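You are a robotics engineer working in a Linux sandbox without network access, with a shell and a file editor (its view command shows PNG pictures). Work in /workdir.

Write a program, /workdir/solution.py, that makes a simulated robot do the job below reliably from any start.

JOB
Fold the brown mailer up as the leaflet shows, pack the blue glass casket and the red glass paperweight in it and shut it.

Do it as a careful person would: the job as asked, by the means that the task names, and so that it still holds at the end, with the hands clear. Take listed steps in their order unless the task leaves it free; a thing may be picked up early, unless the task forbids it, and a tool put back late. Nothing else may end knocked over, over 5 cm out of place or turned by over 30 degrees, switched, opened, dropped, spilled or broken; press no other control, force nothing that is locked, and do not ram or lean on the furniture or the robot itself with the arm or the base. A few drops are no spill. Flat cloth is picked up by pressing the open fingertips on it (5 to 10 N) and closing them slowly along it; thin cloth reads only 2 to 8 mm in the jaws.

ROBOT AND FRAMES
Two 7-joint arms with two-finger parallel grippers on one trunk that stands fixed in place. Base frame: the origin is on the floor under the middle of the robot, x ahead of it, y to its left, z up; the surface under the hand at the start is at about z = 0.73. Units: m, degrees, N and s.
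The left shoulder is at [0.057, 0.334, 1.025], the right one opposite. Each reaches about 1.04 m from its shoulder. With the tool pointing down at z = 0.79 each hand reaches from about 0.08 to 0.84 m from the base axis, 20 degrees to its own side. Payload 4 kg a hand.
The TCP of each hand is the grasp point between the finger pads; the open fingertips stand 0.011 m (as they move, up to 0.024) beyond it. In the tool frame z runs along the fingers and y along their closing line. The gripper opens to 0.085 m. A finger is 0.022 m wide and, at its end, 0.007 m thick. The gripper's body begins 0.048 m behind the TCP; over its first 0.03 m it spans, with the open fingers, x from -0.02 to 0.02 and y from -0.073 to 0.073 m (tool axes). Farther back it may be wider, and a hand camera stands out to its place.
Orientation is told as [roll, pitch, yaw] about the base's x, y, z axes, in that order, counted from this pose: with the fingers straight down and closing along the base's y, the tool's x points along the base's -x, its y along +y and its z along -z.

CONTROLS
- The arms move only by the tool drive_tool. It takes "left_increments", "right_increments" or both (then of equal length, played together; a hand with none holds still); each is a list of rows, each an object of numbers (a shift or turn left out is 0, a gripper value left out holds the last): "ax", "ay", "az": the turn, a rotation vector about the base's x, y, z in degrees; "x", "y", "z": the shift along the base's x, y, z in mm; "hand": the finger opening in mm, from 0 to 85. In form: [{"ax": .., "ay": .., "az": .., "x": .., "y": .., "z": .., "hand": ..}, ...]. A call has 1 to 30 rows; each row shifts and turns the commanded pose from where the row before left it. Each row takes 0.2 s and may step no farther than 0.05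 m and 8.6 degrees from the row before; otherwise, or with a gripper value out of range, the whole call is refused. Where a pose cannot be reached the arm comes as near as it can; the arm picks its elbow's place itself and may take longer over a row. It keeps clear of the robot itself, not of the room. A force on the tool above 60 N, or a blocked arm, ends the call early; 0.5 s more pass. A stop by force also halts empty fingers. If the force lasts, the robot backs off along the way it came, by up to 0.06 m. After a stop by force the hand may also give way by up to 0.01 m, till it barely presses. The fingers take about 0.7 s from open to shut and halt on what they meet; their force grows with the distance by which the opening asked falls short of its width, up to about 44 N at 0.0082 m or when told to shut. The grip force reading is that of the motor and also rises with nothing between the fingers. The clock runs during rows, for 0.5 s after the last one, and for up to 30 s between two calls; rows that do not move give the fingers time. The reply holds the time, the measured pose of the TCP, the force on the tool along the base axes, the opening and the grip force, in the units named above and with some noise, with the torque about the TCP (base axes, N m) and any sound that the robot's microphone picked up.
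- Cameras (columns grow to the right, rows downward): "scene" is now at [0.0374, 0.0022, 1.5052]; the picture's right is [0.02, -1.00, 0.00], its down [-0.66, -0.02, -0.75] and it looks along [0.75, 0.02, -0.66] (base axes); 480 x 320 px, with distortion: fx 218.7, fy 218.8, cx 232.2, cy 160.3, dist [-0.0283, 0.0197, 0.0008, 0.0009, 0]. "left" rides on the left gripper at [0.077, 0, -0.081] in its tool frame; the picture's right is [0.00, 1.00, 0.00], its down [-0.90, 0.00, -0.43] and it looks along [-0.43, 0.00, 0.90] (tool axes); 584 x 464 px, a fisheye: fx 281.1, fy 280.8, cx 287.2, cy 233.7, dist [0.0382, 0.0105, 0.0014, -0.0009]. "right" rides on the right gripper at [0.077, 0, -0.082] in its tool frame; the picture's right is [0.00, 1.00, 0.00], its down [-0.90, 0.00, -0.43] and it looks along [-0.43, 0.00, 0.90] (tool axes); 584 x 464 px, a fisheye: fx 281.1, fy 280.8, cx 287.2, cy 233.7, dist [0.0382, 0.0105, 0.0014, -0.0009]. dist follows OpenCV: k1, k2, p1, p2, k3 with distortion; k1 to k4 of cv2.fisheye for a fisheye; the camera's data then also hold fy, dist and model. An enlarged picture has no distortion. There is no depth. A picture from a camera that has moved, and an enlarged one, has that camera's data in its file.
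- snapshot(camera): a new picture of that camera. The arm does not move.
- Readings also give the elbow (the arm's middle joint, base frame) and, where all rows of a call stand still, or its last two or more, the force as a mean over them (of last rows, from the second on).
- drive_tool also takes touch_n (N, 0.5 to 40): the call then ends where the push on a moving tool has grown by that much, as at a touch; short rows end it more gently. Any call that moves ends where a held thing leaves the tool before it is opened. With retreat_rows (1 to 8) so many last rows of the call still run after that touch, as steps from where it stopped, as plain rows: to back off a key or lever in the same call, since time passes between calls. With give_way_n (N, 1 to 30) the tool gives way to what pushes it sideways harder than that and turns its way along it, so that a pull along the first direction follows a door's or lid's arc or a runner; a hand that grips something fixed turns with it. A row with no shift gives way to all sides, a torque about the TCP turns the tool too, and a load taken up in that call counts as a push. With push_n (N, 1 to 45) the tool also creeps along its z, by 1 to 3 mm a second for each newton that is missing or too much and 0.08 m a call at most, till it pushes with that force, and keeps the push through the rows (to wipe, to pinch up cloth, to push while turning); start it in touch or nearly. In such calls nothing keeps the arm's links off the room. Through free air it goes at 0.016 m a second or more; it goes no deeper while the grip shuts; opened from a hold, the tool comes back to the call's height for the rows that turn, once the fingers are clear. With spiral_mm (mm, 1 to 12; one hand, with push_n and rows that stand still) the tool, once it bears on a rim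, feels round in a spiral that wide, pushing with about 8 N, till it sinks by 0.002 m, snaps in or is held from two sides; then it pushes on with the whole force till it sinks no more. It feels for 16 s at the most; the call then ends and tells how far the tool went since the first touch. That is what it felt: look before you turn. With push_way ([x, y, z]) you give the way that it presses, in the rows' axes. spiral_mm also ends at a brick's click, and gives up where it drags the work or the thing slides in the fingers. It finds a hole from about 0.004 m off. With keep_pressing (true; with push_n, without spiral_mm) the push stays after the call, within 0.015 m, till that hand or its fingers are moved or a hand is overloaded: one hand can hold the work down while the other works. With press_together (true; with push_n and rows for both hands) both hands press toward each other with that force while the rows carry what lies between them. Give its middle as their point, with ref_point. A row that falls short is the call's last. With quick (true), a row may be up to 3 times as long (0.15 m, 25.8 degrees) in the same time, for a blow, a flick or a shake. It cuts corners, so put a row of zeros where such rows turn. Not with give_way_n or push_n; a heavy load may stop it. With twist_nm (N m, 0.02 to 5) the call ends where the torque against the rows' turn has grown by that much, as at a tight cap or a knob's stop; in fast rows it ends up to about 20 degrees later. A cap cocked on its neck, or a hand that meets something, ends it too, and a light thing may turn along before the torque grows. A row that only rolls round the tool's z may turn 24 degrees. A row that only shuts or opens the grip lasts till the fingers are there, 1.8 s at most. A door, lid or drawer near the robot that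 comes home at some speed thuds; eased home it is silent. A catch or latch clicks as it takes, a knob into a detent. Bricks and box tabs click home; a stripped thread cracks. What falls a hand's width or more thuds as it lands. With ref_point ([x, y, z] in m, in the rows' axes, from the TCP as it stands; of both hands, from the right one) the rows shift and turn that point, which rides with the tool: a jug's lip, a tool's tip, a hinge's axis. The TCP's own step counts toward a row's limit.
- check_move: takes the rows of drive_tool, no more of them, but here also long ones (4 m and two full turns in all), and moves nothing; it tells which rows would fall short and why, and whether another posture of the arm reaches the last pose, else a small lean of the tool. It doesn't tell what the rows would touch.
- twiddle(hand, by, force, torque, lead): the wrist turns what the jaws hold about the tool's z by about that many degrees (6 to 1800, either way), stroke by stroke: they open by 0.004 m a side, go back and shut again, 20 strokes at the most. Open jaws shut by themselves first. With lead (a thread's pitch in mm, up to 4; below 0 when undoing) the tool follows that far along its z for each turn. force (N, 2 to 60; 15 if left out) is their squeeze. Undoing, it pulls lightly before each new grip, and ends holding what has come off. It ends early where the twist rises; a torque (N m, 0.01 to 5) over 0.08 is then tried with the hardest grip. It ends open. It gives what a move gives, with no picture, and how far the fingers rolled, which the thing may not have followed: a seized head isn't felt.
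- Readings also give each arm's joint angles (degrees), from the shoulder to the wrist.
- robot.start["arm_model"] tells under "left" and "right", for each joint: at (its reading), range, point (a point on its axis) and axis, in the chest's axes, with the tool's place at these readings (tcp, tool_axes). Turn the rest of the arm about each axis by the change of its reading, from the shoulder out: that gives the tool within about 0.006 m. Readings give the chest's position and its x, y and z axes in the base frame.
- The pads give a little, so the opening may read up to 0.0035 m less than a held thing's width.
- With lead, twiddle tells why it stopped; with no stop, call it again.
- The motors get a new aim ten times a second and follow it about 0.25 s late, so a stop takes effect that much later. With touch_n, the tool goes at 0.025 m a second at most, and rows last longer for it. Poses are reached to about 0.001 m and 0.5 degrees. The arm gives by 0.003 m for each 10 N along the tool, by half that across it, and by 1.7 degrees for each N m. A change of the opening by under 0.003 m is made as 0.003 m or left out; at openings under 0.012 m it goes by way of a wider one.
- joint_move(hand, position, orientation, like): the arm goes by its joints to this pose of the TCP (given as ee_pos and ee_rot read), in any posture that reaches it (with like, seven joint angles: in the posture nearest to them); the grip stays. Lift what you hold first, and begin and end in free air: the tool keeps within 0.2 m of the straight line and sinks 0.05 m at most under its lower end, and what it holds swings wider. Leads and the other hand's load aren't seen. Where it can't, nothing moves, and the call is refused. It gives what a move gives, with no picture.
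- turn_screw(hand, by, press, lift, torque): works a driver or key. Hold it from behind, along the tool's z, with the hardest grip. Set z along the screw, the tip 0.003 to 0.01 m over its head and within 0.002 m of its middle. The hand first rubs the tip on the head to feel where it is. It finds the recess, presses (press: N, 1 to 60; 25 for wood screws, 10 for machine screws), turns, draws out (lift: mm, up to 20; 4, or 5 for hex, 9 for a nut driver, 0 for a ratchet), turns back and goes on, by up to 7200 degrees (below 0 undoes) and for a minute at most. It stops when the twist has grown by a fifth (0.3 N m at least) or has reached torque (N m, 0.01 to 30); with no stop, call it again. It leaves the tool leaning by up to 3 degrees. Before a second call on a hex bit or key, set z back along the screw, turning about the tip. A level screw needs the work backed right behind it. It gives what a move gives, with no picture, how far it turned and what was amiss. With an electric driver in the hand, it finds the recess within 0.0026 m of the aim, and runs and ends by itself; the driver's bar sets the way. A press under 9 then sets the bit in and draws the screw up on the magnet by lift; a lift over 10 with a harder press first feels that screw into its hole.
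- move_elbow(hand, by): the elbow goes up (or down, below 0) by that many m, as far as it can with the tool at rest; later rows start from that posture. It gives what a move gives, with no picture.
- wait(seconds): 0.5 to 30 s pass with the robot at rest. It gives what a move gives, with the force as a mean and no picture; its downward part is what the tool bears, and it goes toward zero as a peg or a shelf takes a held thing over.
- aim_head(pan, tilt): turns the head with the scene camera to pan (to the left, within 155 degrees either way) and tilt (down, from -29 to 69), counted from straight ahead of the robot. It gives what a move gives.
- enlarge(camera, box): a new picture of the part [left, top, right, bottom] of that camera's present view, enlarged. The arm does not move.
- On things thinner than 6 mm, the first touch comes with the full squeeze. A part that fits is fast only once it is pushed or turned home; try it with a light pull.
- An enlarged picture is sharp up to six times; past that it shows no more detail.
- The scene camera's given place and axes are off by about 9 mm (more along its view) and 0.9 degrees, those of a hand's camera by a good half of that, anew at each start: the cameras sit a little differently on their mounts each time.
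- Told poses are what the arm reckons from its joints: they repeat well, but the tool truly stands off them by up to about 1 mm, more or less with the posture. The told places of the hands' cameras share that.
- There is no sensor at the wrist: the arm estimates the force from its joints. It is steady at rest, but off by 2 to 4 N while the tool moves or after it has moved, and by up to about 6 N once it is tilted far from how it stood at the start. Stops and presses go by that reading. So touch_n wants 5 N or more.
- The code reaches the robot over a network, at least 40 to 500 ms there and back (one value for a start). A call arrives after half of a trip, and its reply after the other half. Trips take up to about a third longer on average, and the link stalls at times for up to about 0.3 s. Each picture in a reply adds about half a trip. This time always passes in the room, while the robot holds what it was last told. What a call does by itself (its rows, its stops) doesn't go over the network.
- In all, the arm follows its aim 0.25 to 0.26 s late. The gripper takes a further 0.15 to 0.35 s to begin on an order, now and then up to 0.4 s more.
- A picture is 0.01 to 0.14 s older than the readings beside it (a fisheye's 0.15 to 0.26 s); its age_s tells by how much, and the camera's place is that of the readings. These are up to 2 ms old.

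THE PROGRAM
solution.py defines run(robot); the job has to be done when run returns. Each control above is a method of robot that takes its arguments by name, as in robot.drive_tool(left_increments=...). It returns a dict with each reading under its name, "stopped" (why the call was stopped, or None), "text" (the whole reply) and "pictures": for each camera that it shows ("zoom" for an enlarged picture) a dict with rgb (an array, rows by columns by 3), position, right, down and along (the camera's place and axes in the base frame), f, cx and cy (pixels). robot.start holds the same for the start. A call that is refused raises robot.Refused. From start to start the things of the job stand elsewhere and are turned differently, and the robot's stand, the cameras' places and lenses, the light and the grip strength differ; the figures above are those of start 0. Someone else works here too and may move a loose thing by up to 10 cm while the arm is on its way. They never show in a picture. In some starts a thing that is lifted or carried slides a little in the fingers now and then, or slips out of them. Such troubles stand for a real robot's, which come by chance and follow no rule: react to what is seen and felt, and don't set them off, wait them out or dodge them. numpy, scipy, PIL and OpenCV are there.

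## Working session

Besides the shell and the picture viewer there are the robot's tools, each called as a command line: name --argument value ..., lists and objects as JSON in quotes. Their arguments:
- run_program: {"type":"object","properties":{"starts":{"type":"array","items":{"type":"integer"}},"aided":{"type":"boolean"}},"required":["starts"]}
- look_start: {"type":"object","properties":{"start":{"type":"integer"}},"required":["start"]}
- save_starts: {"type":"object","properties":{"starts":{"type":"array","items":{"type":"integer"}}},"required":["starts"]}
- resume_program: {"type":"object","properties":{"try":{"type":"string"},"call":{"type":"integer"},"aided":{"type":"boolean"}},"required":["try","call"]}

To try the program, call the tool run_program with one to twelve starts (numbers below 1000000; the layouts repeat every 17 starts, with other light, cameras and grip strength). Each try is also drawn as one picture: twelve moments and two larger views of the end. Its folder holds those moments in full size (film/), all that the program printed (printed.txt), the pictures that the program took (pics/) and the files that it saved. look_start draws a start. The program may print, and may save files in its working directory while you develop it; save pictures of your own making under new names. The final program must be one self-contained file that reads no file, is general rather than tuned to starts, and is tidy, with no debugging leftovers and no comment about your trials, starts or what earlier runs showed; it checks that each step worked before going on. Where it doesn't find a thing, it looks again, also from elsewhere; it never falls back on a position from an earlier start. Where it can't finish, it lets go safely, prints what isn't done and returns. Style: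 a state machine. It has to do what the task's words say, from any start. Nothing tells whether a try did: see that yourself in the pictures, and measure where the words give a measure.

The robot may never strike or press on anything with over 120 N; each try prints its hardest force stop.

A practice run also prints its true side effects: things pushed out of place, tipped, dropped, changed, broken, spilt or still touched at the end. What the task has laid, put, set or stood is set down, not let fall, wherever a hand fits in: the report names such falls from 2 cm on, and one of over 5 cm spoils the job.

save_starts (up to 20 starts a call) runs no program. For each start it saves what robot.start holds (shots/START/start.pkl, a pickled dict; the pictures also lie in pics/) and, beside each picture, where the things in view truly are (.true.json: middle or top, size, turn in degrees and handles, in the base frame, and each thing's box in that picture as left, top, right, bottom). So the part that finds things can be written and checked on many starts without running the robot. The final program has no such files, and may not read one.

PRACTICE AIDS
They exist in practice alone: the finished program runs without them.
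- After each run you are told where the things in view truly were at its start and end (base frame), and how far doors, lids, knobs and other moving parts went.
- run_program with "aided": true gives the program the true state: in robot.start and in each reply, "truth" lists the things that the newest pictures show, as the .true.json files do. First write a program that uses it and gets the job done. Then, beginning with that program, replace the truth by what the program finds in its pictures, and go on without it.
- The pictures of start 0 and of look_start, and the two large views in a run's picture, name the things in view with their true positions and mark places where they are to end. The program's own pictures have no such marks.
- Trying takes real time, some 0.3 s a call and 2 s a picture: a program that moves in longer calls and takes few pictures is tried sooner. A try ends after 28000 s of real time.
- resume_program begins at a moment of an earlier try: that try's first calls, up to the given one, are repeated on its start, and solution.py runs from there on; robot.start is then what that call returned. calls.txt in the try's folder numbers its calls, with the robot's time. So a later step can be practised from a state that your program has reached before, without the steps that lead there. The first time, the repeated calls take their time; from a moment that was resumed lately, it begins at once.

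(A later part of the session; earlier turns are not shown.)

run_program --starts '[134,136,137,138,139,140,141,142,143,144,145,146]' --aided false

```text
start 134: the program ran to its end; ended at 1457 s after 695 calls; force stops 0; side effects: none; picture: runs/076_start134/film.png
truly, at the start (base frame, m): brown mailer middle [0.583, 0.133, 0.732], turned -115.0 degrees; blue glass casket middle [0.677, -0.206, 0.752], turned -84.0 degrees; brown mailer inside top [0.587, 0.132, 0.733], turned -115.0 degrees; red glass paperweight middle [0.572, -0.206, 0.75], turned 174.0 degrees; brown mailer front wall middle [0.501, 0.171, 0.732], turned to -0.0 degrees (shut 90.0, open 0.0); brown mailer left front ear middle [0.548, 0.27, 0.732], turned to -0.0 degrees (shut 90.0, open 0.0); brown mailer left outer wall middle [0.634, 0.245, 0.732], turned to -0.0 degrees (shut 90.0, open 0.0); brown mailer left wall top middle [0.65, 0.278, 0.732], turned to -0.0 degrees (shut 90.0, open 0.0); brown mailer right front ear middle [0.456, 0.07, 0.732], turned to -0.0 degrees (shut 90.0, open 0.0); order board middle [0.632, -0.206, 0.735], turned -90.0 degrees; brown mailer left inner wall middle [0.665, 0.312, 0.732], turned to -0.0 degrees (shut 90.0, open 0.0); brown mailer right inner wall middle [0.501, -0.045, 0.732], turned to 0.0 degrees (shut 90.0, open 0.0); brown mailer right outer wall middle [0.532, 0.022, 0.732], turned to -0.0 degrees (shut 90.0, open 0.0); brown mailer back wall middle [0.666, 0.095, 0.732], turned to -0.0 degrees (shut 90.0, open 0.0); brown mailer left back ear middle [0.71, 0.196, 0.732], turned to -0.0 degrees (shut 90.0, open 0.0); brown mailer right wall top middle [0.517, -0.012, 0.732], turned to 0.0 degrees (shut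 90.0, open 0.0)
truly, at the end (base frame, m): brown mailer middle [0.474, 0.128, 0.731], turned -83.0 degrees; brown mailer left wall top middle [0.464, 0.213, 0.799], turned to 90.9 degrees (shut 90.0, open 0.0); blue glass wheel middle [0.601, -0.616, 0.748], turned 90.0 degrees; brown mailer left outer wall middle [0.463, 0.216, 0.766], turned to 89.6 degrees (shut 90.0, open 0.0); brown mailer left front ear middle [0.432, 0.209, 0.764], turned to 89.5 degrees (shut 90.0, open 0.0); brown mailer left lid wing middle [0.466, 0.205, 0.772], turned to 89.1 degrees (shut 90.0, open 0.0); brown mailer left inner wall middle [0.464, 0.209, 0.766], turned to 88.5 degrees (shut 90.0, open 0.0); order board middle [0.632, -0.206, 0.735], turned -90.0 degrees
truly, parts that move: brown mailer front wall turns from 90 (shut) to 0 (open) degrees: -0 at the start, -0 to 148.6 on the way, 89.3 at the end; brown mailer left front ear turns from 90 (shut) to 0 (open) degrees: -0 at the start, -27.8 to 147.8 on the way, 89.5 at the end; brown mailer left outer wall turns from 90 (shut) to 0 (open) degrees: -0 at the start, -0 to 90.4 on the way, 89.6 at the end; brown mailer left wall top turns from 90 (shut) to 0 (open) degrees: -0 at the start, -0.2 to 98.6 on the way, 90.9 at the end; brown mailer right front ear turns from 90 (shut) to 0 (open) degrees: -0 at the start, -27.8 to 147.5 on the way, 89.5 at the end; brown mailer left inner wall turns from 90 (shut) to 0 (open) degrees: -0 at the start, -0.1 to 110.3 on the way, 88.5 at the end; brown mailer right inner wall turns from 90 (shut) to 0 (open) degrees: 0 at the start, 0 to 110.3 on the way, 89.4 at the end; brown mailer right outer wall turns from 90 (shut) to 0 (open) degrees: -0 at the start, -0.3 to 91.1 on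 the way, 89.6 at the end
The mailer is folded, packed and shut.

start 136: the program ran to its end; ended at 1527 s after 687 calls; force stops 0; side effects: none; picture: runs/076_start136/film.png
truly, at the start (base frame, m): brown mailer middle [0.591, 0.221, 0.731], turned -39.0 degrees; blue glass casket middle [0.654, -0.046, 0.752], turned -48.0 degrees; brown mailer inside top [0.593, 0.224, 0.733], turned -39.0 degrees; red glass paperweight middle [0.569, -0.108, 0.75], turned -150.0 degrees; brown mailer left back ear middle [0.562, 0.36, 0.731], turned to 0.0 degrees (shut 90.0, open 0.0); brown mailer left wall top middle [0.467, 0.322, 0.731], turned to 0.0 degrees (shut 90.0, open 0.0); brown mailer left outer wall middle [0.496, 0.298, 0.731], turned to -0.0 degrees (shut 90.0, open 0.0); brown mailer left lid wing middle [0.625, 0.425, 0.731], turned to 0.0 degrees (shut 90.0, open 0.0); brown mailer left inner wall middle [0.438, 0.345, 0.731], turned to 0.0 degrees (shut 90.0, open 0.0); brown mailer back wall middle [0.648, 0.291, 0.731], turned to -0.0 degrees (shut 90.0, open 0.0); kaleidoscope barrel middle [0.599, -0.652, 0.795], turned -82.0 degrees; brown mailer lid middle [0.704, 0.36, 0.731], turned to -0.0 degrees (shut 90.0, open 0.0); brown mailer left front ear middle [0.449, 0.221, 0.731], turned to -0.0 degrees (shut 90.0, open 0.0); brown mailer tuck flap middle [0.758, 0.426, 0.731], turned to -0.0 degrees (shut 90.0, open 0.0); brown mailer front wall middle [0.534, 0.151, 0.731], turned to 0.0 degrees (shut 90.0, open 0.0); blue glass wheel middle [0.601, -0.516, 0.748], turned 90.0 degrees
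truly, at the end (base frame, m): brown mailer middle [0.476, 0.169, 0.731], turned -83.0 degrees; brown mailer inside top [0.48, 0.169, 0.733], turned -83.0 degrees; brown mailer left wall top middle [0.465, 0.253, 0.799], turned to 91.1 degrees (shut 90.0, open 0.0); blue glass wheel middle [0.601, -0.516, 0.748], turned 90.0 degrees; brown mailer left outer wall middle [0.465, 0.256, 0.766], turned to 89.6 degrees (shut 90.0, open 0.0); brown mailer left front ear middle [0.434, 0.249, 0.764], turned to 89.5 degrees (shut 90.0, open 0.0); brown mailer left lid wing middle [0.468, 0.246, 0.772], turned to 89.1 degrees (shut 90.0, open 0.0); brown mailer left inner wall middle [0.466, 0.249, 0.766], turned to 88.3 degrees (shut 90.0, open 0.0); kaleidoscope barrel middle [0.599, -0.652, 0.795], turned -82.0 degrees; brown mailer lid middle [0.476, 0.169, 0.797], turned to 91.5 degrees (shut 90.0, open 0.0); wheel board middle [0.673, -0.58, 0.741], turned -90.0 degrees; brown mailer front wall middle [0.419, 0.162, 0.765], turned to 89.5 degrees (shut 90.0, open 0.0); brown mailer tuck flap middle [0.422, 0.162, 0.764], turned to 88.1 degrees (shut 90.0, open 0.0)
truly, parts that move: brown mailer left back ear turns from 90 (shut) to 0 (open) degrees: 0 at the start, -43.1 to 146.7 on the way, 89.5 at the end; brown mailer left wall top turns from 90 (shut) to 0 (open) degrees: 0 at the start, -0.1 to 98.2 on the way, 91.1 at the end; brown mailer left outer wall turns from 90 (shut) to 0 (open) degrees: -0 at the start, -0 to 90.4 on the way, 89.6 at the end; brown mailer left lid wing turns from 90 (shut) to 0 (open) degrees: 0 at the start, -9.3 to 150.8 on the way, 89.1 at the end; brown mailer left inner wall turns from 90 (shut) to 0 (open) degrees: 0 at the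 start, -0.1 to 109.8 on the way, 88.3 at the end; brown mailer back wall turns from 90 (shut) to 0 (open) degrees: -0 at the start, -0 to 152.4 on the way, 90.9 at the end; brown mailer lid turns from 90 (shut) to 0 (open) degrees: -0 at the start, -3.1 to 91.5 on the way, 91.5 at the end; brown mailer left front ear turns from 90 (shut) to 0 (open) degrees: -0 at the start, -29.2 to 148.5 on the way, 89.5 at the end
The mailer is folded, packed and shut.

start 137: the program ran to its end; ended at 1432 s after 708 calls; force stops 0; side effects: none; picture: runs/076_start137/film.png
truly, at the start (base frame, m): brown mailer middle [0.595, 0.282, 0.731], turned -95.0 degrees; blue glass casket middle [0.717, -0.137, 0.752], turned 73.0 degrees; brown mailer inside top [0.599, 0.281, 0.733], turned -95.0 degrees; red glass paperweight middle [0.813, -0.178, 0.75], turned -29.0 degrees; brown mailer front wall middle [0.505, 0.29, 0.731], turned to 0.0 degrees (shut 90.0, open 0.0); brown mailer left front ear middle [0.517, 0.4, 0.731], turned to -0.0 degrees (shut 90.0, open 0.0); brown mailer right front ear middle [0.496, 0.18, 0.731], turned to -0.0 degrees (shut 90.0, open 0.0); brown mailer left outer wall middle [0.607, 0.404, 0.731], turned to -0.0 degrees (shut 90.0, open 0.0); brown mailer right outer wall middle [0.584, 0.16, 0.731], turned to -0.0 degrees (shut 90.0, open 0.0); brown mailer left wall top middle [0.61, 0.441, 0.731], turned to 0.0 degrees (shut 90.0, open 0.0); brown mailer back wall middle [0.685, 0.273, 0.731], turned to -0.0 degrees (shut 90.0, open 0.0); brown mailer left back ear middle [0.694, 0.383, 0.731], turned to 0.0 degrees (shut 90.0, open 0.0); brown mailer right wall top middle [0.58, 0.123, 0.731], turned to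 0.0 degrees (shut 90.0, open 0.0); brown mailer left inner wall middle [0.614, 0.477, 0.731], turned to 0.0 degrees (shut 90.0, open 0.0); brown mailer right back ear middle [0.673, 0.164, 0.731], turned to 0.0 degrees (shut 90.0, open 0.0); brown mailer right inner wall middle [0.577, 0.086, 0.731], turned to 0.0 degrees (shut 90.0, open 0.0)
truly, at the end (base frame, m): brown mailer middle [0.542, 0.126, 0.731], turned -87.0 degrees; brown mailer inside top [0.546, 0.126, 0.733], turned -87.0 degrees; brown mailer left wall top middle [0.538, 0.211, 0.799], turned to 90.9 degrees (shut 90.0, open 0.0); brown mailer left front ear middle [0.506, 0.209, 0.764], turned to 89.5 degrees (shut 90.0, open 0.0); brown mailer left outer wall middle [0.538, 0.214, 0.766], turned to 89.6 degrees (shut 90.0, open 0.0); brown mailer left inner wall middle [0.538, 0.207, 0.766], turned to 88.5 degrees (shut 90.0, open 0.0); brown mailer left lid wing middle [0.54, 0.203, 0.772], turned to 89.5 degrees (shut 90.0, open 0.0); blue glass wheel middle [0.701, -0.566, 0.748], turned 90.0 degrees
truly, parts that move: brown mailer front wall turns from 90 (shut) to 0 (open) degrees: 0 at the start, -0.1 to 148.4 on the way, 89.3 at the end; brown mailer left front ear turns from 90 (shut) to 0 (open) degrees: -0 at the start, -27.8 to 149.9 on the way, 89.5 at the end; brown mailer right front ear turns from 90 (shut) to 0 (open) degrees: -0 at the start, -27.8 to 147.2 on the way, 89.5 at the end; brown mailer left outer wall turns from 90 (shut) to 0 (open) degrees: -0 at the start, -0 to 90.4 on the way, 89.6 at the end; brown mailer right outer wall turns from 90 (shut) to 0 (open) degrees: -0 at the start, -0 to 90.7 on the way, 89.6 at the end; brown mailer left wall top turns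 from 90 (shut) to 0 (open) degrees: 0 at the start, -0.2 to 99.3 on the way, 90.9 at the end; brown mailer back wall turns from 90 (shut) to 0 (open) degrees: -0 at the start, -0 to 150.5 on the way, 91 at the end; brown mailer left back ear turns from 90 (shut) to 0 (open) degrees: 0 at the start, -35.7 to 147.2 on the way, 89.5 at the end
pack the paperweight: stopped in row 5 (right hand): the held thing left the tool; the commanded pose is now the measured one
pack the paperweight: the red glass paperweight is not in its place
The mailer is folded, packed and shut.

start 138: the program ran to its end; ended at 1363 s after 696 calls; force stops 0; side effects: none; picture: runs/076_start138/film.png
truly, at the start (base frame, m): brown mailer middle [0.585, 0.074, 0.731], turned -53.0 degrees; blue glass casket middle [0.665, -0.268, 0.752], turned 1.0 degrees; brown mailer inside top [0.588, 0.077, 0.733], turned -53.0 degrees; red glass paperweight middle [0.656, -0.372, 0.75], turned -101.0 degrees; order board middle [0.661, -0.312, 0.735], turned -5.0 degrees; brown mailer left outer wall middle [0.511, 0.172, 0.731], turned to -0.0 degrees (shut 90.0, open 0.0); brown mailer left front ear middle [0.447, 0.108, 0.731], turned to -0.0 degrees (shut 90.0, open 0.0); brown mailer left wall top middle [0.488, 0.202, 0.731], turned to 0.0 degrees (shut 90.0, open 0.0); brown mailer front wall middle [0.513, 0.02, 0.731], turned to 0.0 degrees (shut 90.0, open 0.0); brown mailer left back ear middle [0.589, 0.216, 0.731], turned to 0.0 degrees (shut 90.0, open 0.0); brown mailer right front ear middle [0.581, -0.067, 0.731], turned to -0.0 degrees (shut 90.0, open 0.0); brown mailer left inner wall middle [0.466, 0.231, 0.731], turned to 0.0 degrees (shut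 90.0, open 0.0); brown mailer back wall middle [0.657, 0.129, 0.731], turned to -0.0 degrees (shut 90.0, open 0.0); brown mailer right inner wall middle [0.704, -0.082, 0.731], turned to 0.0 degrees (shut 90.0, open 0.0); brown mailer right wall top middle [0.682, -0.053, 0.731], turned to 0.0 degrees (shut 90.0, open 0.0); brown mailer right outer wall middle [0.659, -0.023, 0.731], turned to -0.0 degrees (shut 90.0, open 0.0)
truly, at the end (base frame, m): brown mailer middle [0.477, 0.131, 0.731], turned -84.0 degrees; brown mailer left wall top middle [0.468, 0.216, 0.799], turned to 91.3 degrees (shut 90.0, open 0.0); order board middle [0.661, -0.312, 0.735], turned -5.0 degrees; brown mailer left outer wall middle [0.467, 0.219, 0.766], turned to 89.6 degrees (shut 90.0, open 0.0); brown mailer left front ear middle [0.436, 0.212, 0.764], turned to 89.5 degrees (shut 90.0, open 0.0); brown mailer left lid wing middle [0.47, 0.208, 0.772], turned to 89.1 degrees (shut 90.0, open 0.0); brown mailer left inner wall middle [0.468, 0.212, 0.766], turned to 88.1 degrees (shut 90.0, open 0.0)
truly, parts that move: brown mailer left outer wall turns from 90 (shut) to 0 (open) degrees: -0 at the start, -0 to 90.3 on the way, 89.6 at the end; brown mailer left front ear turns from 90 (shut) to 0 (open) degrees: -0 at the start, -27.5 to 147.9 on the way, 89.5 at the end; brown mailer left wall top turns from 90 (shut) to 0 (open) degrees: 0 at the start, -0.1 to 99.5 on the way, 91.3 at the end; brown mailer front wall turns from 90 (shut) to 0 (open) degrees: 0 at the start, 0 to 148.1 on the way, 89.4 at the end; brown mailer left back ear turns from 90 (shut) to 0 (open) degrees: 0 at the start, -39.6 to 146.2 on the way, 89.5 at the end; brown mailer right front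 ear turns from 90 (shut) to 0 (open) degrees: -0 at the start, -27.5 to 148.6 on the way, 89.5 at the end; brown mailer left inner wall turns from 90 (shut) to 0 (open) degrees: 0 at the start, -0.1 to 109.8 on the way, 88.1 at the end; brown mailer back wall turns from 90 (shut) to 0 (open) degrees: -0 at the start, -0 to 151.5 on the way, 91 at the end
lay the blank square: the blank does not yet lie square
The mailer is folded, packed and shut.

start 139: the program ran to its end; ended at 1362 s after 676 calls; force stops 0; side effects: none; picture: runs/076_start139/film.png
truly, at the start (base frame, m): brown mailer middle [0.572, 0.324, 0.731], turned -46.0 degrees; blue glass casket middle [0.517, -0.082, 0.752], turned 109.0 degrees; brown mailer inside top [0.575, 0.327, 0.733], turned -46.0 degrees; red glass paperweight middle [0.62, -0.06, 0.75], turned 7.0 degrees; brown mailer left outer wall middle [0.487, 0.413, 0.731], turned to -0.0 degrees (shut 90.0, open 0.0); brown mailer left wall top middle [0.461, 0.44, 0.731], turned to 0.0 degrees (shut 90.0, open 0.0); brown mailer left back ear middle [0.56, 0.466, 0.731], turned to 0.0 degrees (shut 90.0, open 0.0); brown mailer left inner wall middle [0.436, 0.467, 0.731], turned to 0.0 degrees (shut 90.0, open 0.0); brown mailer left front ear middle [0.431, 0.342, 0.731], turned to -0.0 degrees (shut 90.0, open 0.0); kaleidoscope barrel middle [0.599, -0.651, 0.795], turned -82.0 degrees; brown mailer back wall middle [0.637, 0.387, 0.731], turned to -0.0 degrees (shut 90.0, open 0.0); brown mailer front wall middle [0.506, 0.262, 0.731], turned to 0.0 degrees (shut 90.0, open 0.0); brown mailer left lid wing middle [0.631, 0.522, 0.731], turned to 0.0 degrees (shut 90.0, open 0.0); blue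 glass wheel middle [0.601, -0.516, 0.748], turned 90.0 degrees; brown mailer lid middle [0.701, 0.448, 0.731], turned to -0.0 degrees (shut 90.0, open 0.0); brown mailer right back ear middle [0.712, 0.306, 0.731], turned to 0.0 degrees (shut 90.0, open 0.0)
truly, at the end (base frame, m): brown mailer middle [0.476, 0.182, 0.731], turned -83.0 degrees; brown mailer inside top [0.48, 0.183, 0.733], turned -83.0 degrees; brown mailer left wall top middle [0.466, 0.267, 0.799], turned to 90.8 degrees (shut 90.0, open 0.0); blue glass wheel middle [0.601, -0.516, 0.748], turned 90.0 degrees; brown mailer left outer wall middle [0.465, 0.27, 0.766], turned to 89.6 degrees (shut 90.0, open 0.0); brown mailer left front ear middle [0.434, 0.263, 0.764], turned to 89.5 degrees (shut 90.0, open 0.0); brown mailer left lid wing middle [0.468, 0.259, 0.772], turned to 89.1 degrees (shut 90.0, open 0.0); brown mailer left inner wall middle [0.466, 0.263, 0.766], turned to 88.6 degrees (shut 90.0, open 0.0); kaleidoscope barrel middle [0.599, -0.651, 0.795], turned -82.0 degrees; brown mailer lid middle [0.477, 0.182, 0.797], turned to 91.5 degrees (shut 90.0, open 0.0); brown mailer front wall middle [0.42, 0.175, 0.765], turned to 89.4 degrees (shut 90.0, open 0.0); brown mailer tuck flap middle [0.423, 0.176, 0.764], turned to 88.2 degrees (shut 90.0, open 0.0); wheel board middle [0.673, -0.58, 0.741], turned -90.0 degrees; brown mailer back wall middle [0.532, 0.189, 0.766], turned to 90.9 degrees (shut 90.0, open 0.0)
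truly, parts that move: brown mailer left outer wall turns from 90 (shut) to 0 (open) degrees: -0 at the start, -0 to 90.4 on the way, 89.6 at the end; brown mailer left wall top turns from 90 (shut) to 0 (open) degrees: 0 at the start, -0.3 to 98.2 on the way, 90.8 at the end; brown mailer left back ear turns from 90 (shut) to 0 (open) degrees: 0 at the start, -43.7 to 147.2 on the way, 89.5 at the end; brown mailer left inner wall turns from 90 (shut) to 0 (open) degrees: 0 at the start, -0.1 to 106.2 on the way, 88.6 at the end; brown mailer left front ear turns from 90 (shut) to 0 (open) degrees: -0 at the start, -30.8 to 148.5 on the way, 89.5 at the end; brown mailer back wall turns from 90 (shut) to 0 (open) degrees: -0 at the start, -0 to 152.7 on the way, 90.9 at the end; brown mailer front wall turns from 90 (shut) to 0 (open) degrees: 0 at the start, 0 to 149.4 on the way, 89.4 at the end; brown mailer left lid wing turns from 90 (shut) to 0 (open) degrees: 0 at the start, -9.5 to 151.6 on the way, 89.1 at the end
The mailer is folded, packed and shut.

start 140: the program ran to its end; ended at 1275 s after 643 calls; force stops 0; side effects: none; picture: runs/076_start140/film.png
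truly, at the start (base frame, m): brown mailer middle [0.431, 0.278, 0.731], turned -77.0 degrees; blue glass casket middle [0.533, -0.076, 0.752], turned -72.0 degrees; brown mailer inside top [0.435, 0.279, 0.733], turned -77.0 degrees; red glass paperweight middle [0.43, -0.098, 0.75], turned -174.0 degrees; order board middle [0.489, -0.086, 0.735], turned -78.0 degrees; brown mailer back wall middle [0.52, 0.298, 0.731], turned to -0.0 degrees (shut 90.0, open 0.0); brown mailer left outer wall middle [0.404, 0.397, 0.731], turned to -0.0 degrees (shut 90.0, open 0.0); brown mailer left back ear middle [0.494, 0.405, 0.731], turned to 0.0 degrees (shut 90.0, open 0.0); brown mailer right inner wall middle [0.475, 0.086, 0.731], turned to 0.0 degrees (shut 90.0, open 0.0); brown mailer front wall middle [0.344, 0.258, 0.731], turned to -0.0 degrees (shut 90.0, open 0.0); brown mailer left wall top middle [0.396, 0.434, 0.731], turned to 0.0 degrees (shut 90.0, open 0.0); brown mailer left front ear middle [0.32, 0.365, 0.731], turned to -0.0 degrees (shut 90.0, open 0.0); brown mailer right wall top middle [0.467, 0.122, 0.731], turned to 0.0 degrees (shut 90.0, open 0.0); brown mailer right outer wall middle [0.459, 0.158, 0.731], turned to -0.0 degrees (shut 90.0, open 0.0); brown mailer right back ear middle [0.543, 0.19, 0.731], turned to 0.0 degrees (shut 90.0, open 0.0); brown mailer lid middle [0.606, 0.317, 0.731], turned to -0.0 degrees (shut 90.0, open 0.0)
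truly, at the end (base frame, m): brown mailer middle [0.475, 0.188, 0.731], turned -83.0 degrees; brown mailer inside top [0.479, 0.189, 0.733], turned -83.0 degrees; brown mailer left wall top middle [0.465, 0.273, 0.799], turned to 91.5 degrees (shut 90.0, open 0.0); blue glass wheel middle [0.551, -0.566, 0.748], turned 90.0 degrees; brown mailer left outer wall middle [0.464, 0.276, 0.766], turned to 89.6 degrees (shut 90.0, open 0.0); brown mailer left front ear middle [0.433, 0.269, 0.764], turned to 89.5 degrees (shut 90.0, open 0.0); brown mailer left lid wing middle [0.467, 0.265, 0.772], turned to 89.1 degrees (shut 90.0, open 0.0); brown mailer left inner wall middle [0.465, 0.269, 0.766], turned to 87.9 degrees (shut 90.0, open 0.0); kaleidoscope barrel middle [0.549, -0.702, 0.795], turned -82.0 degrees; brown mailer lid middle [0.476, 0.189, 0.797], turned to 91.4 degrees (shut 90.0, open 0.0); order board middle [0.489, -0.086, 0.735], turned -78.0 degrees; wheel board middle [0.623, -0.63, 0.741], turned -90.0 degrees; brown mailer front wall middle [0.419, 0.181, 0.765], turned to 89.4 degrees (shut 90.0, open 0.0); brown mailer tuck flap middle [0.422, 0.182, 0.764], turned to 88.2 degrees (shut 90.0, open 0.0); brown mailer back wall middle [0.531, 0.195, 0.766], turned to 91.0 degrees (shut 90.0, open 0.0); red glass wheel middle [0.695, -0.566, 0.748], turned 170.0 degrees
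truly, parts that move: brown mailer back wall turns from 90 (shut) to 0 (open) degrees: -0 at the start, -0 to 152.6 on the way, 91 at the end; brown mailer left outer wall turns from 90 (shut) to 0 (open) degrees: -0 at the start, -0 to 90.4 on the way, 89.6 at the end; brown mailer left back ear turns from 90 (shut) to 0 (open) degrees: 0 at the start, -43.7 to 148 on the way, 89.5 at the end; brown mailer right inner wall turns from 90 (shut) to 0 (open) degrees: 0 at the start, 0 to 110.7 on the way, 86.4 at the end; brown mailer front wall turns from 90 (shut) to 0 (open) degrees: -0 at the start, -0 to 150.3 on the way, 89.4 at the end; brown mailer left wall top turns from 90 (shut) to 0 (open) degrees: 0 at the start, -0.2 to 98.3 on the way, 91.5 at the end; brown mailer left front ear turns from 90 (shut) to 0 (open) degrees: -0 at the start, -34.4 to 147.8 on the way, 89.5 at the end; brown mailer right wall top turns from 90 (shut) to 0 (open) degrees: 0 at the start, -1 to 97.2 on the way, 93.8 at the end
The mailer is folded, packed and shut.

start 141: the program ran to its end; ended at 1600 s after 686 calls; force stops 0; side effects: none; picture: runs/076_start141/film.png
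truly, at the start (base frame, m): brown mailer middle [0.465, 0.213, 0.731], turned -93.0 degrees; blue glass casket middle [0.581, -0.246, 0.752], turned -134.0 degrees; brown mailer inside top [0.469, 0.213, 0.733], turned -93.0 degrees; red glass paperweight middle [0.513, -0.166, 0.75], turned 124.0 degrees; brown mailer back wall middle [0.556, 0.208, 0.731], turned to -0.0 degrees (shut 90.0, open 0.0); brown mailer left outer wall middle [0.473, 0.335, 0.731], turned to -0.0 degrees (shut 90.0, open 0.0); brown mailer left back ear middle [0.561, 0.318, 0.731], turned to 0.0 degrees (shut 90.0, open 0.0); brown mailer front wall middle [0.375, 0.218, 0.731], turned to 0.0 degrees (shut 90.0, open 0.0); order board middle [0.552, -0.212, 0.735], turned -140.0 degrees; brown mailer left wall top middle [0.475, 0.373, 0.731], turned to 0.0 degrees (shut 90.0, open 0.0); brown mailer right outer wall middle [0.458, 0.091, 0.731], turned to -0.0 degrees (shut 90.0, open 0.0); brown mailer right back ear middle [0.548, 0.098, 0.731], turned to 0.0 degrees (shut 90.0, open 0.0); brown mailer left front ear middle [0.383, 0.328, 0.731], turned to -0.0 degrees (shut 90.0, open 0.0); brown mailer right inner wall middle [0.454, 0.017, 0.731], turned to 0.0 degrees (shut 90.0, open 0.0); brown mailer lid middle [0.645, 0.202, 0.731], turned to -0.0 degrees (shut 90.0, open 0.0); brown mailer right front ear middle [0.37, 0.109, 0.731], turned to -0.0 degrees (shut 90.0, open 0.0)
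truly, at the end (base frame, m): brown mailer middle [0.473, 0.133, 0.731], turned -84.0 degrees; blue glass wheel middle [0.501, -0.616, 0.748], turned 90.0 degrees; order board middle [0.552, -0.212, 0.735], turned -140.0 degrees; brown mailer left wall top middle [0.465, 0.217, 0.799], turned to 91.8 degrees (shut 90.0, open 0.0); brown mailer left outer wall middle [0.464, 0.221, 0.766], turned to 89.6 degrees (shut 90.0, open 0.0); brown mailer left front ear middle [0.433, 0.214, 0.764], turned to 89.5 degrees (shut 90.0, open 0.0); brown mailer left lid wing middle [0.467, 0.21, 0.772], turned to 89.1 degrees (shut 90.0, open 0.0); brown mailer left inner wall middle [0.465, 0.214, 0.766], turned to 87.5 degrees (shut 90.0, open 0.0); kaleidoscope barrel middle [0.499, -0.752, 0.795], turned -82.0 degrees; red glass wheel middle [0.645, -0.616, 0.748], turned 170.0 degrees; wheel board middle [0.573, -0.68, 0.741], turned -90.0 degrees
truly, parts that move: brown mailer back wall turns from 90 (shut) to 0 (open) degrees: -0 at the start, -0 to 152.7 on the way, 91.1 at the end; brown mailer left outer wall turns from 90 (shut) to 0 (open) degrees: -0 at the start, -0 to 90.4 on the way, 89.6 at the end; brown mailer left back ear turns from 90 (shut) to 0 (open) degrees: 0 at the start, -44.1 to 148.6 on the way, 89.5 at the end; brown mailer front wall turns from 90 (shut) to 0 (open) degrees: 0 at the start, 0 to 151.1 on the way, 89.3 at the end; brown mailer left wall top turns from 90 (shut) to 0 (open) degrees: 0 at the start, -0.1 to 99.3 on the way, 91.8 at the end; brown mailer right outer wall turns from 90 (shut) to 0 (open) degrees: -0 at the start, -1.2 to 91 on the way, 89.6 at the end; brown mailer right back ear turns from 90 (shut) to 0 (open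) degrees: 0 at the start, -44.1 to 148.8 on the way, 89.5 at the end; brown mailer left front ear turns from 90 (shut) to 0 (open) degrees: -0 at the start, -37.6 to 148.2 on the way, 89.5 at the end
pack the casket: stopped in row 30 (right hand): the held thing left the tool; the commanded pose is now the measured one
pack the casket: the blue glass casket is not in its place
The mailer is folded, packed and shut.

start 142: the program ran to its end; ended at 1346 s after 674 calls; force stops 0; side effects: none; picture: runs/076_start142/film.png
truly, at the start (base frame, m): brown mailer middle [0.606, 0.174, 0.731], turned -123.0 degrees; blue glass casket middle [0.627, -0.112, 0.752], turned 64.0 degrees; brown mailer inside top [0.61, 0.172, 0.733], turned -123.0 degrees; red glass paperweight middle [0.716, -0.167, 0.75], turned -38.0 degrees; brown mailer front wall middle [0.531, 0.223, 0.731], turned to 0.0 degrees (shut 90.0, open 0.0); brown mailer right front ear middle [0.472, 0.129, 0.731], turned to -0.0 degrees (shut 90.0, open 0.0); brown mailer left front ear middle [0.591, 0.315, 0.731], turned to -0.0 degrees (shut 90.0, open 0.0); order board middle [0.665, -0.136, 0.735], turned 58.0 degrees; brown mailer right inner wall middle [0.501, 0.008, 0.731], turned to 0.0 degrees (shut 90.0, open 0.0); brown mailer right outer wall middle [0.54, 0.071, 0.731], turned to -0.0 degrees (shut 90.0, open 0.0); brown mailer left outer wall middle [0.673, 0.277, 0.731], turned to -0.0 degrees (shut 90.0, open 0.0); brown mailer right wall top middle [0.52, 0.039, 0.731], turned to 0.0 degrees (shut 90.0, open 0.0); brown mailer left wall top middle [0.693, 0.309, 0.731], turned to 0.0 degrees (shut 90.0, open 0.0); brown mailer back wall middle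 [0.683, 0.125, 0.731], turned to -0.0 degrees (shut 90.0, open 0.0); brown mailer right back ear middle [0.622, 0.033, 0.731], turned to 0.0 degrees (shut 90.0, open 0.0); brown mailer right lid wing middle [0.702, -0.009, 0.731], turned to 0.0 degrees (shut 90.0, open 0.0)
truly, at the end (base frame, m): brown mailer middle [0.487, 0.142, 0.731], turned -82.0 degrees; brown mailer left wall top middle [0.475, 0.227, 0.799], turned to 90.5 degrees (shut 90.0, open 0.0); brown mailer left outer wall middle [0.475, 0.23, 0.766], turned to 89.6 degrees (shut 90.0, open 0.0); brown mailer left front ear middle [0.444, 0.222, 0.764], turned to 89.5 degrees (shut 90.0, open 0.0); brown mailer left lid wing middle [0.478, 0.219, 0.772], turned to 89.1 degrees (shut 90.0, open 0.0); brown mailer left inner wall middle [0.476, 0.223, 0.766], turned to 88.9 degrees (shut 90.0, open 0.0); blue glass wheel middle [0.651, -0.566, 0.748], turned 90.0 degrees; kaleidoscope barrel middle [0.649, -0.701, 0.795], turned -82.0 degrees
truly, parts that move: brown mailer front wall turns from 90 (shut) to 0 (open) degrees: 0 at the start, -0.2 to 149.7 on the way, 89.3 at the end; brown mailer right front ear turns from 90 (shut) to 0 (open) degrees: -0 at the start, -32.1 to 148.6 on the way, 89.5 at the end; brown mailer left front ear turns from 90 (shut) to 0 (open) degrees: -0 at the start, -32.1 to 147.7 on the way, 89.5 at the end; brown mailer right inner wall turns from 90 (shut) to 0 (open) degrees: 0 at the start, 0 to 109.6 on the way, 89.6 at the end; brown mailer right outer wall turns from 90 (shut) to 0 (open) degrees: -0 at the start, -0.5 to 91 on the way, 89.6 at the end; brown mailer left outer wall turns from 90 (shut) to 0 (open) degrees: -0 at the start, -0 to 90.4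 on the way, 89.6 at the end; brown mailer right wall top turns from 90 (shut) to 0 (open) degrees: 0 at the start, -1 to 94 on the way, 89.8 at the end; brown mailer left wall top turns from 90 (shut) to 0 (open) degrees: 0 at the start, -0.2 to 98.1 on the way, 90.5 at the end
The mailer is folded, packed and shut.

start 143: the program ran to its end; ended at 1476 s after 682 calls; force stops 0; side effects: none; picture: runs/076_start143/film.png
truly, at the start (base frame, m): brown mailer middle [0.461, 0.137, 0.731], turned -113.0 degrees; blue glass casket middle [0.501, -0.147, 0.752], turned -4.0 degrees; brown mailer inside top [0.465, 0.135, 0.733], turned -113.0 degrees; red glass paperweight middle [0.484, -0.251, 0.75], turned -106.0 degrees; brown mailer left outer wall middle [0.51, 0.249, 0.731], turned to -0.0 degrees (shut 90.0, open 0.0); order board middle [0.494, -0.192, 0.735], turned -10.0 degrees; brown mailer left wall top middle [0.525, 0.284, 0.731], turned to 0.0 degrees (shut 90.0, open 0.0); brown mailer left front ear middle [0.423, 0.273, 0.731], turned to -0.0 degrees (shut 90.0, open 0.0); brown mailer left inner wall middle [0.539, 0.318, 0.731], turned to 0.0 degrees (shut 90.0, open 0.0); brown mailer left back ear middle [0.587, 0.203, 0.731], turned to 0.0 degrees (shut 90.0, open 0.0); brown mailer front wall middle [0.379, 0.173, 0.731], turned to 0.0 degrees (shut 90.0, open 0.0); brown mailer back wall middle [0.545, 0.101, 0.731], turned to -0.0 degrees (shut 90.0, open 0.0); brown mailer right lid wing middle [0.586, -0.028, 0.731], turned to 0.0 degrees (shut 90.0, open 0.0); brown mailer right back ear middle [0.5, 0.001, 0.731], turned to 0.0 degrees (shut 90.0, open 0.0); brown mailer right inner wall middle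 [0.384, -0.044, 0.731], turned to 0.0 degrees (shut 90.0, open 0.0); brown mailer right wall top middle [0.398, -0.01, 0.731], turned to 0.0 degrees (shut 90.0, open 0.0)
truly, at the end (base frame, m): brown mailer middle [0.476, 0.13, 0.731], turned -84.0 degrees; order board middle [0.494, -0.192, 0.735], turned -10.0 degrees; blue glass wheel middle [0.551, -0.616, 0.748], turned 90.0 degrees; brown mailer left wall top middle [0.466, 0.215, 0.799], turned to 91.0 degrees (shut 90.0, open 0.0); brown mailer left outer wall middle [0.466, 0.218, 0.766], turned to 89.6 degrees (shut 90.0, open 0.0); brown mailer left front ear middle [0.435, 0.211, 0.764], turned to 89.5 degrees (shut 90.0, open 0.0); brown mailer left lid wing middle [0.468, 0.207, 0.772], turned to 89.1 degrees (shut 90.0, open 0.0); brown mailer left inner wall middle [0.466, 0.211, 0.766], turned to 88.4 degrees (shut 90.0, open 0.0); kaleidoscope barrel middle [0.549, -0.752, 0.795], turned -82.0 degrees
truly, parts that move: brown mailer left outer wall turns from 90 (shut) to 0 (open) degrees: -0 at the start, -0 to 90.4 on the way, 89.6 at the end; brown mailer left wall top turns from 90 (shut) to 0 (open) degrees: 0 at the start, -0.2 to 98.6 on the way, 91 at the end; brown mailer left front ear turns from 90 (shut) to 0 (open) degrees: -0 at the start, -30.3 to 146.7 on the way, 89.5 at the end; brown mailer left inner wall turns from 90 (shut) to 0 (open) degrees: 0 at the start, 0 to 108.5 on the way, 88.4 at the end; brown mailer left back ear turns from 90 (shut) to 0 (open) degrees: 0 at the start, -41.1 to 146.3 on the way, 89.5 at the end; brown mailer front wall turns from 90 (shut) to 0 (open) degrees: 0 at the start, 0 to 149.3 on the way, 89.3 at the end; brown mailer back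 wall turns from 90 (shut) to 0 (open) degrees: -0 at the start, -0 to 151.9 on the way, 91.1 at the end; brown mailer right lid wing turns from 90 (shut) to 0 (open) degrees: 0 at the start, 0 to 150.3 on the way, 88.2 at the end
The mailer is folded, packed and shut.

start 144: the program ran to its end; ended at 1503 s after 684 calls; force stops 0; side effects: none; picture: runs/076_start144/film.png
truly, at the start (base frame, m): brown mailer middle [0.593, 0.281, 0.731], turned -57.0 degrees; blue glass casket middle [0.686, -0.049, 0.752], turned 11.0 degrees; brown mailer inside top [0.597, 0.283, 0.733], turned -57.0 degrees; red glass paperweight middle [0.695, -0.153, 0.75], turned -91.0 degrees; brown mailer left front ear middle [0.458, 0.324, 0.731], turned to -0.0 degrees (shut 90.0, open 0.0); brown mailer front wall middle [0.518, 0.231, 0.731], turned to 0.0 degrees (shut 90.0, open 0.0); kaleidoscope barrel middle [0.649, -0.651, 0.795], turned -82.0 degrees; brown mailer left outer wall middle [0.526, 0.383, 0.731], turned to -0.0 degrees (shut 90.0, open 0.0); brown mailer left wall top middle [0.506, 0.415, 0.731], turned to 0.0 degrees (shut 90.0, open 0.0); brown mailer right front ear middle [0.579, 0.14, 0.731], turned to -0.0 degrees (shut 90.0, open 0.0); brown mailer left inner wall middle [0.486, 0.445, 0.731], turned to 0.0 degrees (shut 90.0, open 0.0); blue glass wheel middle [0.651, -0.516, 0.748], turned 90.0 degrees; brown mailer left back ear middle [0.608, 0.422, 0.731], turned to 0.0 degrees (shut 90.0, open 0.0); brown mailer back wall middle [0.669, 0.331, 0.731], turned to -0.0 degrees (shut 90.0, open 0.0); brown mailer right outer wall middle [0.661, 0.178, 0.731], turned to -0.0 degrees (shut 90.0, open 0.0); brown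 mailer right wall top middle [0.681, 0.147, 0.731], turned to 0.0 degrees (shut 90.0, open 0.0)
truly, at the end (base frame, m): brown mailer middle [0.486, 0.166, 0.731], turned -84.0 degrees; brown mailer inside top [0.49, 0.166, 0.733], turned -84.0 degrees; brown mailer left wall top middle [0.477, 0.251, 0.799], turned to 91.1 degrees (shut 90.0, open 0.0); brown mailer left outer wall middle [0.477, 0.254, 0.766], turned to 89.6 degrees (shut 90.0, open 0.0); brown mailer left front ear middle [0.445, 0.247, 0.764], turned to 89.5 degrees (shut 90.0, open 0.0); brown mailer left lid wing middle [0.479, 0.243, 0.772], turned to 89.1 degrees (shut 90.0, open 0.0); brown mailer left inner wall middle [0.477, 0.247, 0.766], turned to 88.3 degrees (shut 90.0, open 0.0); blue glass wheel middle [0.651, -0.516, 0.748], turned 90.0 degrees; kaleidoscope barrel middle [0.649, -0.651, 0.795], turned -82.0 degrees; brown mailer lid middle [0.486, 0.166, 0.797], turned to 91.4 degrees (shut 90.0, open 0.0); brown mailer front wall middle [0.429, 0.16, 0.765], turned to 89.3 degrees (shut 90.0, open 0.0); brown mailer tuck flap middle [0.432, 0.16, 0.764], turned to 88.3 degrees (shut 90.0, open 0.0)
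truly, parts that move: brown mailer left front ear turns from 90 (shut) to 0 (open) degrees: -0 at the start, -31.7 to 146.3 on the way, 89.5 at the end; brown mailer front wall turns from 90 (shut) to 0 (open) degrees: 0 at the start, -0.1 to 149.6 on the way, 89.3 at the end; brown mailer left outer wall turns from 90 (shut) to 0 (open) degrees: -0 at the start, -0 to 90.4 on the way, 89.6 at the end; brown mailer left wall top turns from 90 (shut) to 0 (open) degrees: 0 at the start, -0.4 to 98.1 on the way, 91.1 at the end; brown mailer right front ear turns from 90 (shut) to 0 (open) degrees: -0 at the start, -31.7 to 149.3 on the way, 89.5 at the end; brown mailer left inner wall turns from 90 (shut) to 0 (open) degrees: 0 at the start, -0.1 to 109.8 on the way, 88.3 at the end; brown mailer left back ear turns from 90 (shut) to 0 (open) degrees: 0 at the start, -35.8 to 147.3 on the way, 89.5 at the end; brown mailer back wall turns from 90 (shut) to 0 (open) degrees: -0 at the start, -0 to 150.5 on the way, 91 at the end
The mailer is folded, packed and shut.

start 145: the program ran to its end; ended at 1551 s after 676 calls; force stops 0; side effects: none; picture: runs/076_start145/film.png
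truly, at the start (base frame, m): brown mailer middle [0.509, 0.243, 0.731], turned -107.0 degrees; blue glass casket middle [0.517, -0.1, 0.752], turned 105.0 degrees; brown mailer inside top [0.512, 0.242, 0.733], turned -107.0 degrees; red glass paperweight middle [0.621, -0.083, 0.75], turned 3.0 degrees; order board middle [0.561, -0.092, 0.735], turned 99.0 degrees; brown mailer left wall top middle [0.554, 0.396, 0.731], turned to 0.0 degrees (shut 90.0, open 0.0); brown mailer left outer wall middle [0.544, 0.36, 0.731], turned to -0.0 degrees (shut 90.0, open 0.0); brown mailer left inner wall middle [0.565, 0.431, 0.731], turned to 0.0 degrees (shut 90.0, open 0.0); brown mailer left front ear middle [0.455, 0.374, 0.731], turned to -0.0 degrees (shut 90.0, open 0.0); brown mailer left back ear middle [0.625, 0.323, 0.731], turned to 0.0 degrees (shut 90.0, open 0.0); brown mailer right inner wall middle [0.453, 0.054, 0.731], turned to 0.0 degrees (shut 90.0, open 0.0); brown mailer front wall middle [0.422, 0.269, 0.731], turned to 0.0 degrees (shut 90.0, open 0.0); brown mailer right wall top middle [0.463, 0.09, 0.731], turned to 0.0 degrees (shut 90.0, open 0.0); brown mailer right back ear middle [0.563, 0.112, 0.731], turned to 0.0 degrees (shut 90.0, open 0.0); brown mailer back wall middle [0.596, 0.217, 0.731], turned to -0.0 degrees (shut 90.0, open 0.0); brown mailer right lid wing middle [0.652, 0.094, 0.731], turned to 0.0 degrees (shut 90.0, open 0.0)
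truly, at the end (base frame, m): brown mailer middle [0.476, 0.158, 0.731], turned -83.0 degrees; brown mailer left wall top middle [0.465, 0.242, 0.799], turned to 91.8 degrees (shut 90.0, open 0.0); blue glass wheel middle [0.601, -0.566, 0.748], turned 90.0 degrees; brown mailer left outer wall middle [0.465, 0.245, 0.766], turned to 89.6 degrees (shut 90.0, open 0.0); brown mailer left front ear middle [0.434, 0.238, 0.764], turned to 89.5 degrees (shut 90.0, open 0.0); brown mailer left lid wing middle [0.468, 0.235, 0.772], turned to 89.1 degrees (shut 90.0, open 0.0); brown mailer left inner wall middle [0.466, 0.238, 0.766], turned to 87.6 degrees (shut 90.0, open 0.0); kaleidoscope barrel middle [0.599, -0.701, 0.795], turned -82.0 degrees; brown mailer lid middle [0.476, 0.158, 0.797], turned to 91.5 degrees (shut 90.0, open 0.0); order board middle [0.561, -0.092, 0.735], turned 99.0 degrees
truly, parts that move: brown mailer left wall top turns from 90 (shut) to 0 (open) degrees: 0 at the start, -0.1 to 99.3 on the way, 91.8 at the end; brown mailer left outer wall turns from 90 (shut) to 0 (open) degrees: -0 at the start, -0 to 90.4 on the way, 89.6 at the end; brown mailer left inner wall turns from 90 (shut) to 0 (open) degrees: 0 at the start, -0.1 to 110.3 on the way, 87.6 at the end; brown mailer left front ear turns from 90 (shut) to 0 (open) degrees: -0 at the start, -30.3 to 147 on the way, 89.5 at the end; brown mailer left back ear turns from 90 (shut) to 0 (open) degrees: 0 at the start, -39.9 to 147.1 on the way, 89.5 at the end; brown mailer right inner wall turns from 90 (shut) to 0 (open) degrees: 0 at the start, -0.1 to 110.1 on the way, 89.1 at the end; brown mailer front wall turns from 90 (shut) to 0 (open) degrees: 0 at the start, 0 to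 149.3 on the way, 89.4 at the end; brown mailer right wall top turns from 90 (shut) to 0 (open) degrees: 0 at the start, -0.9 to 98.1 on the way, 90.7 at the end
The mailer is folded, packed and shut.

start 146: the program ran to its end; ended at 1400 s after 681 calls; force stops 0; side effects: none; picture: runs/076_start146/film.png
truly, at the start (base frame, m): brown mailer middle [0.472, 0.171, 0.731], turned -88.0 degrees; blue glass casket middle [0.527, -0.222, 0.752], turned 30.0 degrees; brown mailer inside top [0.476, 0.171, 0.733], turned -88.0 degrees; red glass paperweight middle [0.57, -0.318, 0.75], turned -72.0 degrees; brown mailer back wall middle [0.563, 0.175, 0.731], turned to -0.0 degrees (shut 90.0, open 0.0); brown mailer right back ear middle [0.566, 0.065, 0.731], turned to 0.0 degrees (shut 90.0, open 0.0); order board middle [0.546, -0.263, 0.735], turned 24.0 degrees; brown mailer right outer wall middle [0.477, 0.049, 0.731], turned to -0.0 degrees (shut 90.0, open 0.0); brown mailer left back ear middle [0.556, 0.285, 0.731], turned to 0.0 degrees (shut 90.0, open 0.0); brown mailer lid middle [0.651, 0.178, 0.731], turned to -0.0 degrees (shut 90.0, open 0.0); brown mailer front wall middle [0.382, 0.167, 0.731], turned to 0.0 degrees (shut 90.0, open 0.0); brown mailer left outer wall middle [0.467, 0.293, 0.731], turned to -0.0 degrees (shut 90.0, open 0.0); brown mailer right wall top middle [0.479, 0.011, 0.731], turned to 0.0 degrees (shut 90.0, open 0.0); brown mailer right lid wing middle [0.655, 0.076, 0.731], turned to 0.0 degrees (shut 90.0, open 0.0); brown mailer right front ear middle [0.387, 0.057, 0.731], turned to -0.0 degrees (shut 90.0, open 0.0); brown mailer left lid wing middle [0.647, 0.281, 0.731], turned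 to 0.0 degrees (shut 90.0, open 0.0)
truly, at the end (base frame, m): brown mailer middle [0.474, 0.129, 0.731], turned -83.0 degrees; order board middle [0.546, -0.263, 0.735], turned 24.0 degrees; brown mailer left wall top middle [0.463, 0.213, 0.799], turned to 91.5 degrees (shut 90.0, open 0.0); brown mailer left outer wall middle [0.463, 0.216, 0.766], turned to 89.6 degrees (shut 90.0, open 0.0); brown mailer left front ear middle [0.432, 0.209, 0.764], turned to 89.5 degrees (shut 90.0, open 0.0); brown mailer left lid wing middle [0.466, 0.206, 0.772], turned to 89.1 degrees (shut 90.0, open 0.0); brown mailer left inner wall middle [0.464, 0.209, 0.766], turned to 87.9 degrees (shut 90.0, open 0.0); blue glass wheel middle [0.551, -0.716, 0.748], turned 90.0 degrees
truly, parts that move: brown mailer back wall turns from 90 (shut) to 0 (open) degrees: -0 at the start, -0 to 151.9 on the way, 91.1 at the end; brown mailer right back ear turns from 90 (shut) to 0 (open) degrees: 0 at the start, -40.9 to 145.7 on the way, 89.5 at the end; brown mailer right outer wall turns from 90 (shut) to 0 (open) degrees: -0 at the start, -1.5 to 91 on the way, 89.6 at the end; brown mailer left back ear turns from 90 (shut) to 0 (open) degrees: 0 at the start, -40.9 to 147.9 on the way, 89.5 at the end; brown mailer lid turns from 90 (shut) to 0 (open) degrees: -0 at the start, -3.1 to 91.3 on the way, 91.3 at the end; brown mailer front wall turns from 90 (shut) to 0 (open) degrees: 0 at the start, 0 to 150.4 on the way, 89.3 at the end; brown mailer left outer wall turns from 90 (shut) to 0 (open) degrees: -0 at the start, -0 to 90.4 on the way, 89.6 at the end; brown mailer right wall top turns from 90 (shut) to 0 (open) degrees: 0 at the start, -0.9 to 95.4 on the way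, 90.2 at the end
raise the front wall: the front wall stayed down
The mailer is folded, packed and shut.
```

```bash
cd /workdir; cmp solution.py tmp/final_076.py && echo same; ls runs | tail -20; ls runs/076_start137; cat tmp/pp.py; wc solution.py
```

```text
same
075_start114
075_start116
075_start120
075_start134
075_start26
075_start31
075_start42
075_start61
076_start134
076_start136
076_start137
076_start138
076_start139
076_start140
076_start141
076_start142
076_start143
076_start144
076_start145
076_start146
calls.txt
film
film.png
pics
printed.txt
solution.py
import sys,glob,cv2,numpy as np
run=sys.argv[1]; ims=[]
for n in sys.argv[2:]:
    f=glob.glob(f'/workdir/runs/{run}/pics/%03d_*.png'%int(n))[0]
    im=cv2.imread(f); h,w=im.shape[:2]; s=min(520/w,420/h)
    im=cv2.resize(im,None,fx=s,fy=s,interpolation=cv2.INTER_AREA)
    c=np.zeros((420,520,3),np.uint8); c[:im.shape[0],:im.shape[1]]=im
    cv2.putText(c,f.split('/')[-1],(4,16),0,.6,(0,255,255),2); ims.append(c)
while len(ims)%3: ims.append(np.zeros_like(ims[0]))
cv2.imwrite('/workdir/tmp/m.png',np.vstack([np.hstack(ims[i:i+3]) for i in range(0,len(ims),3)]))
 1881 10869 91089 solution.py
```

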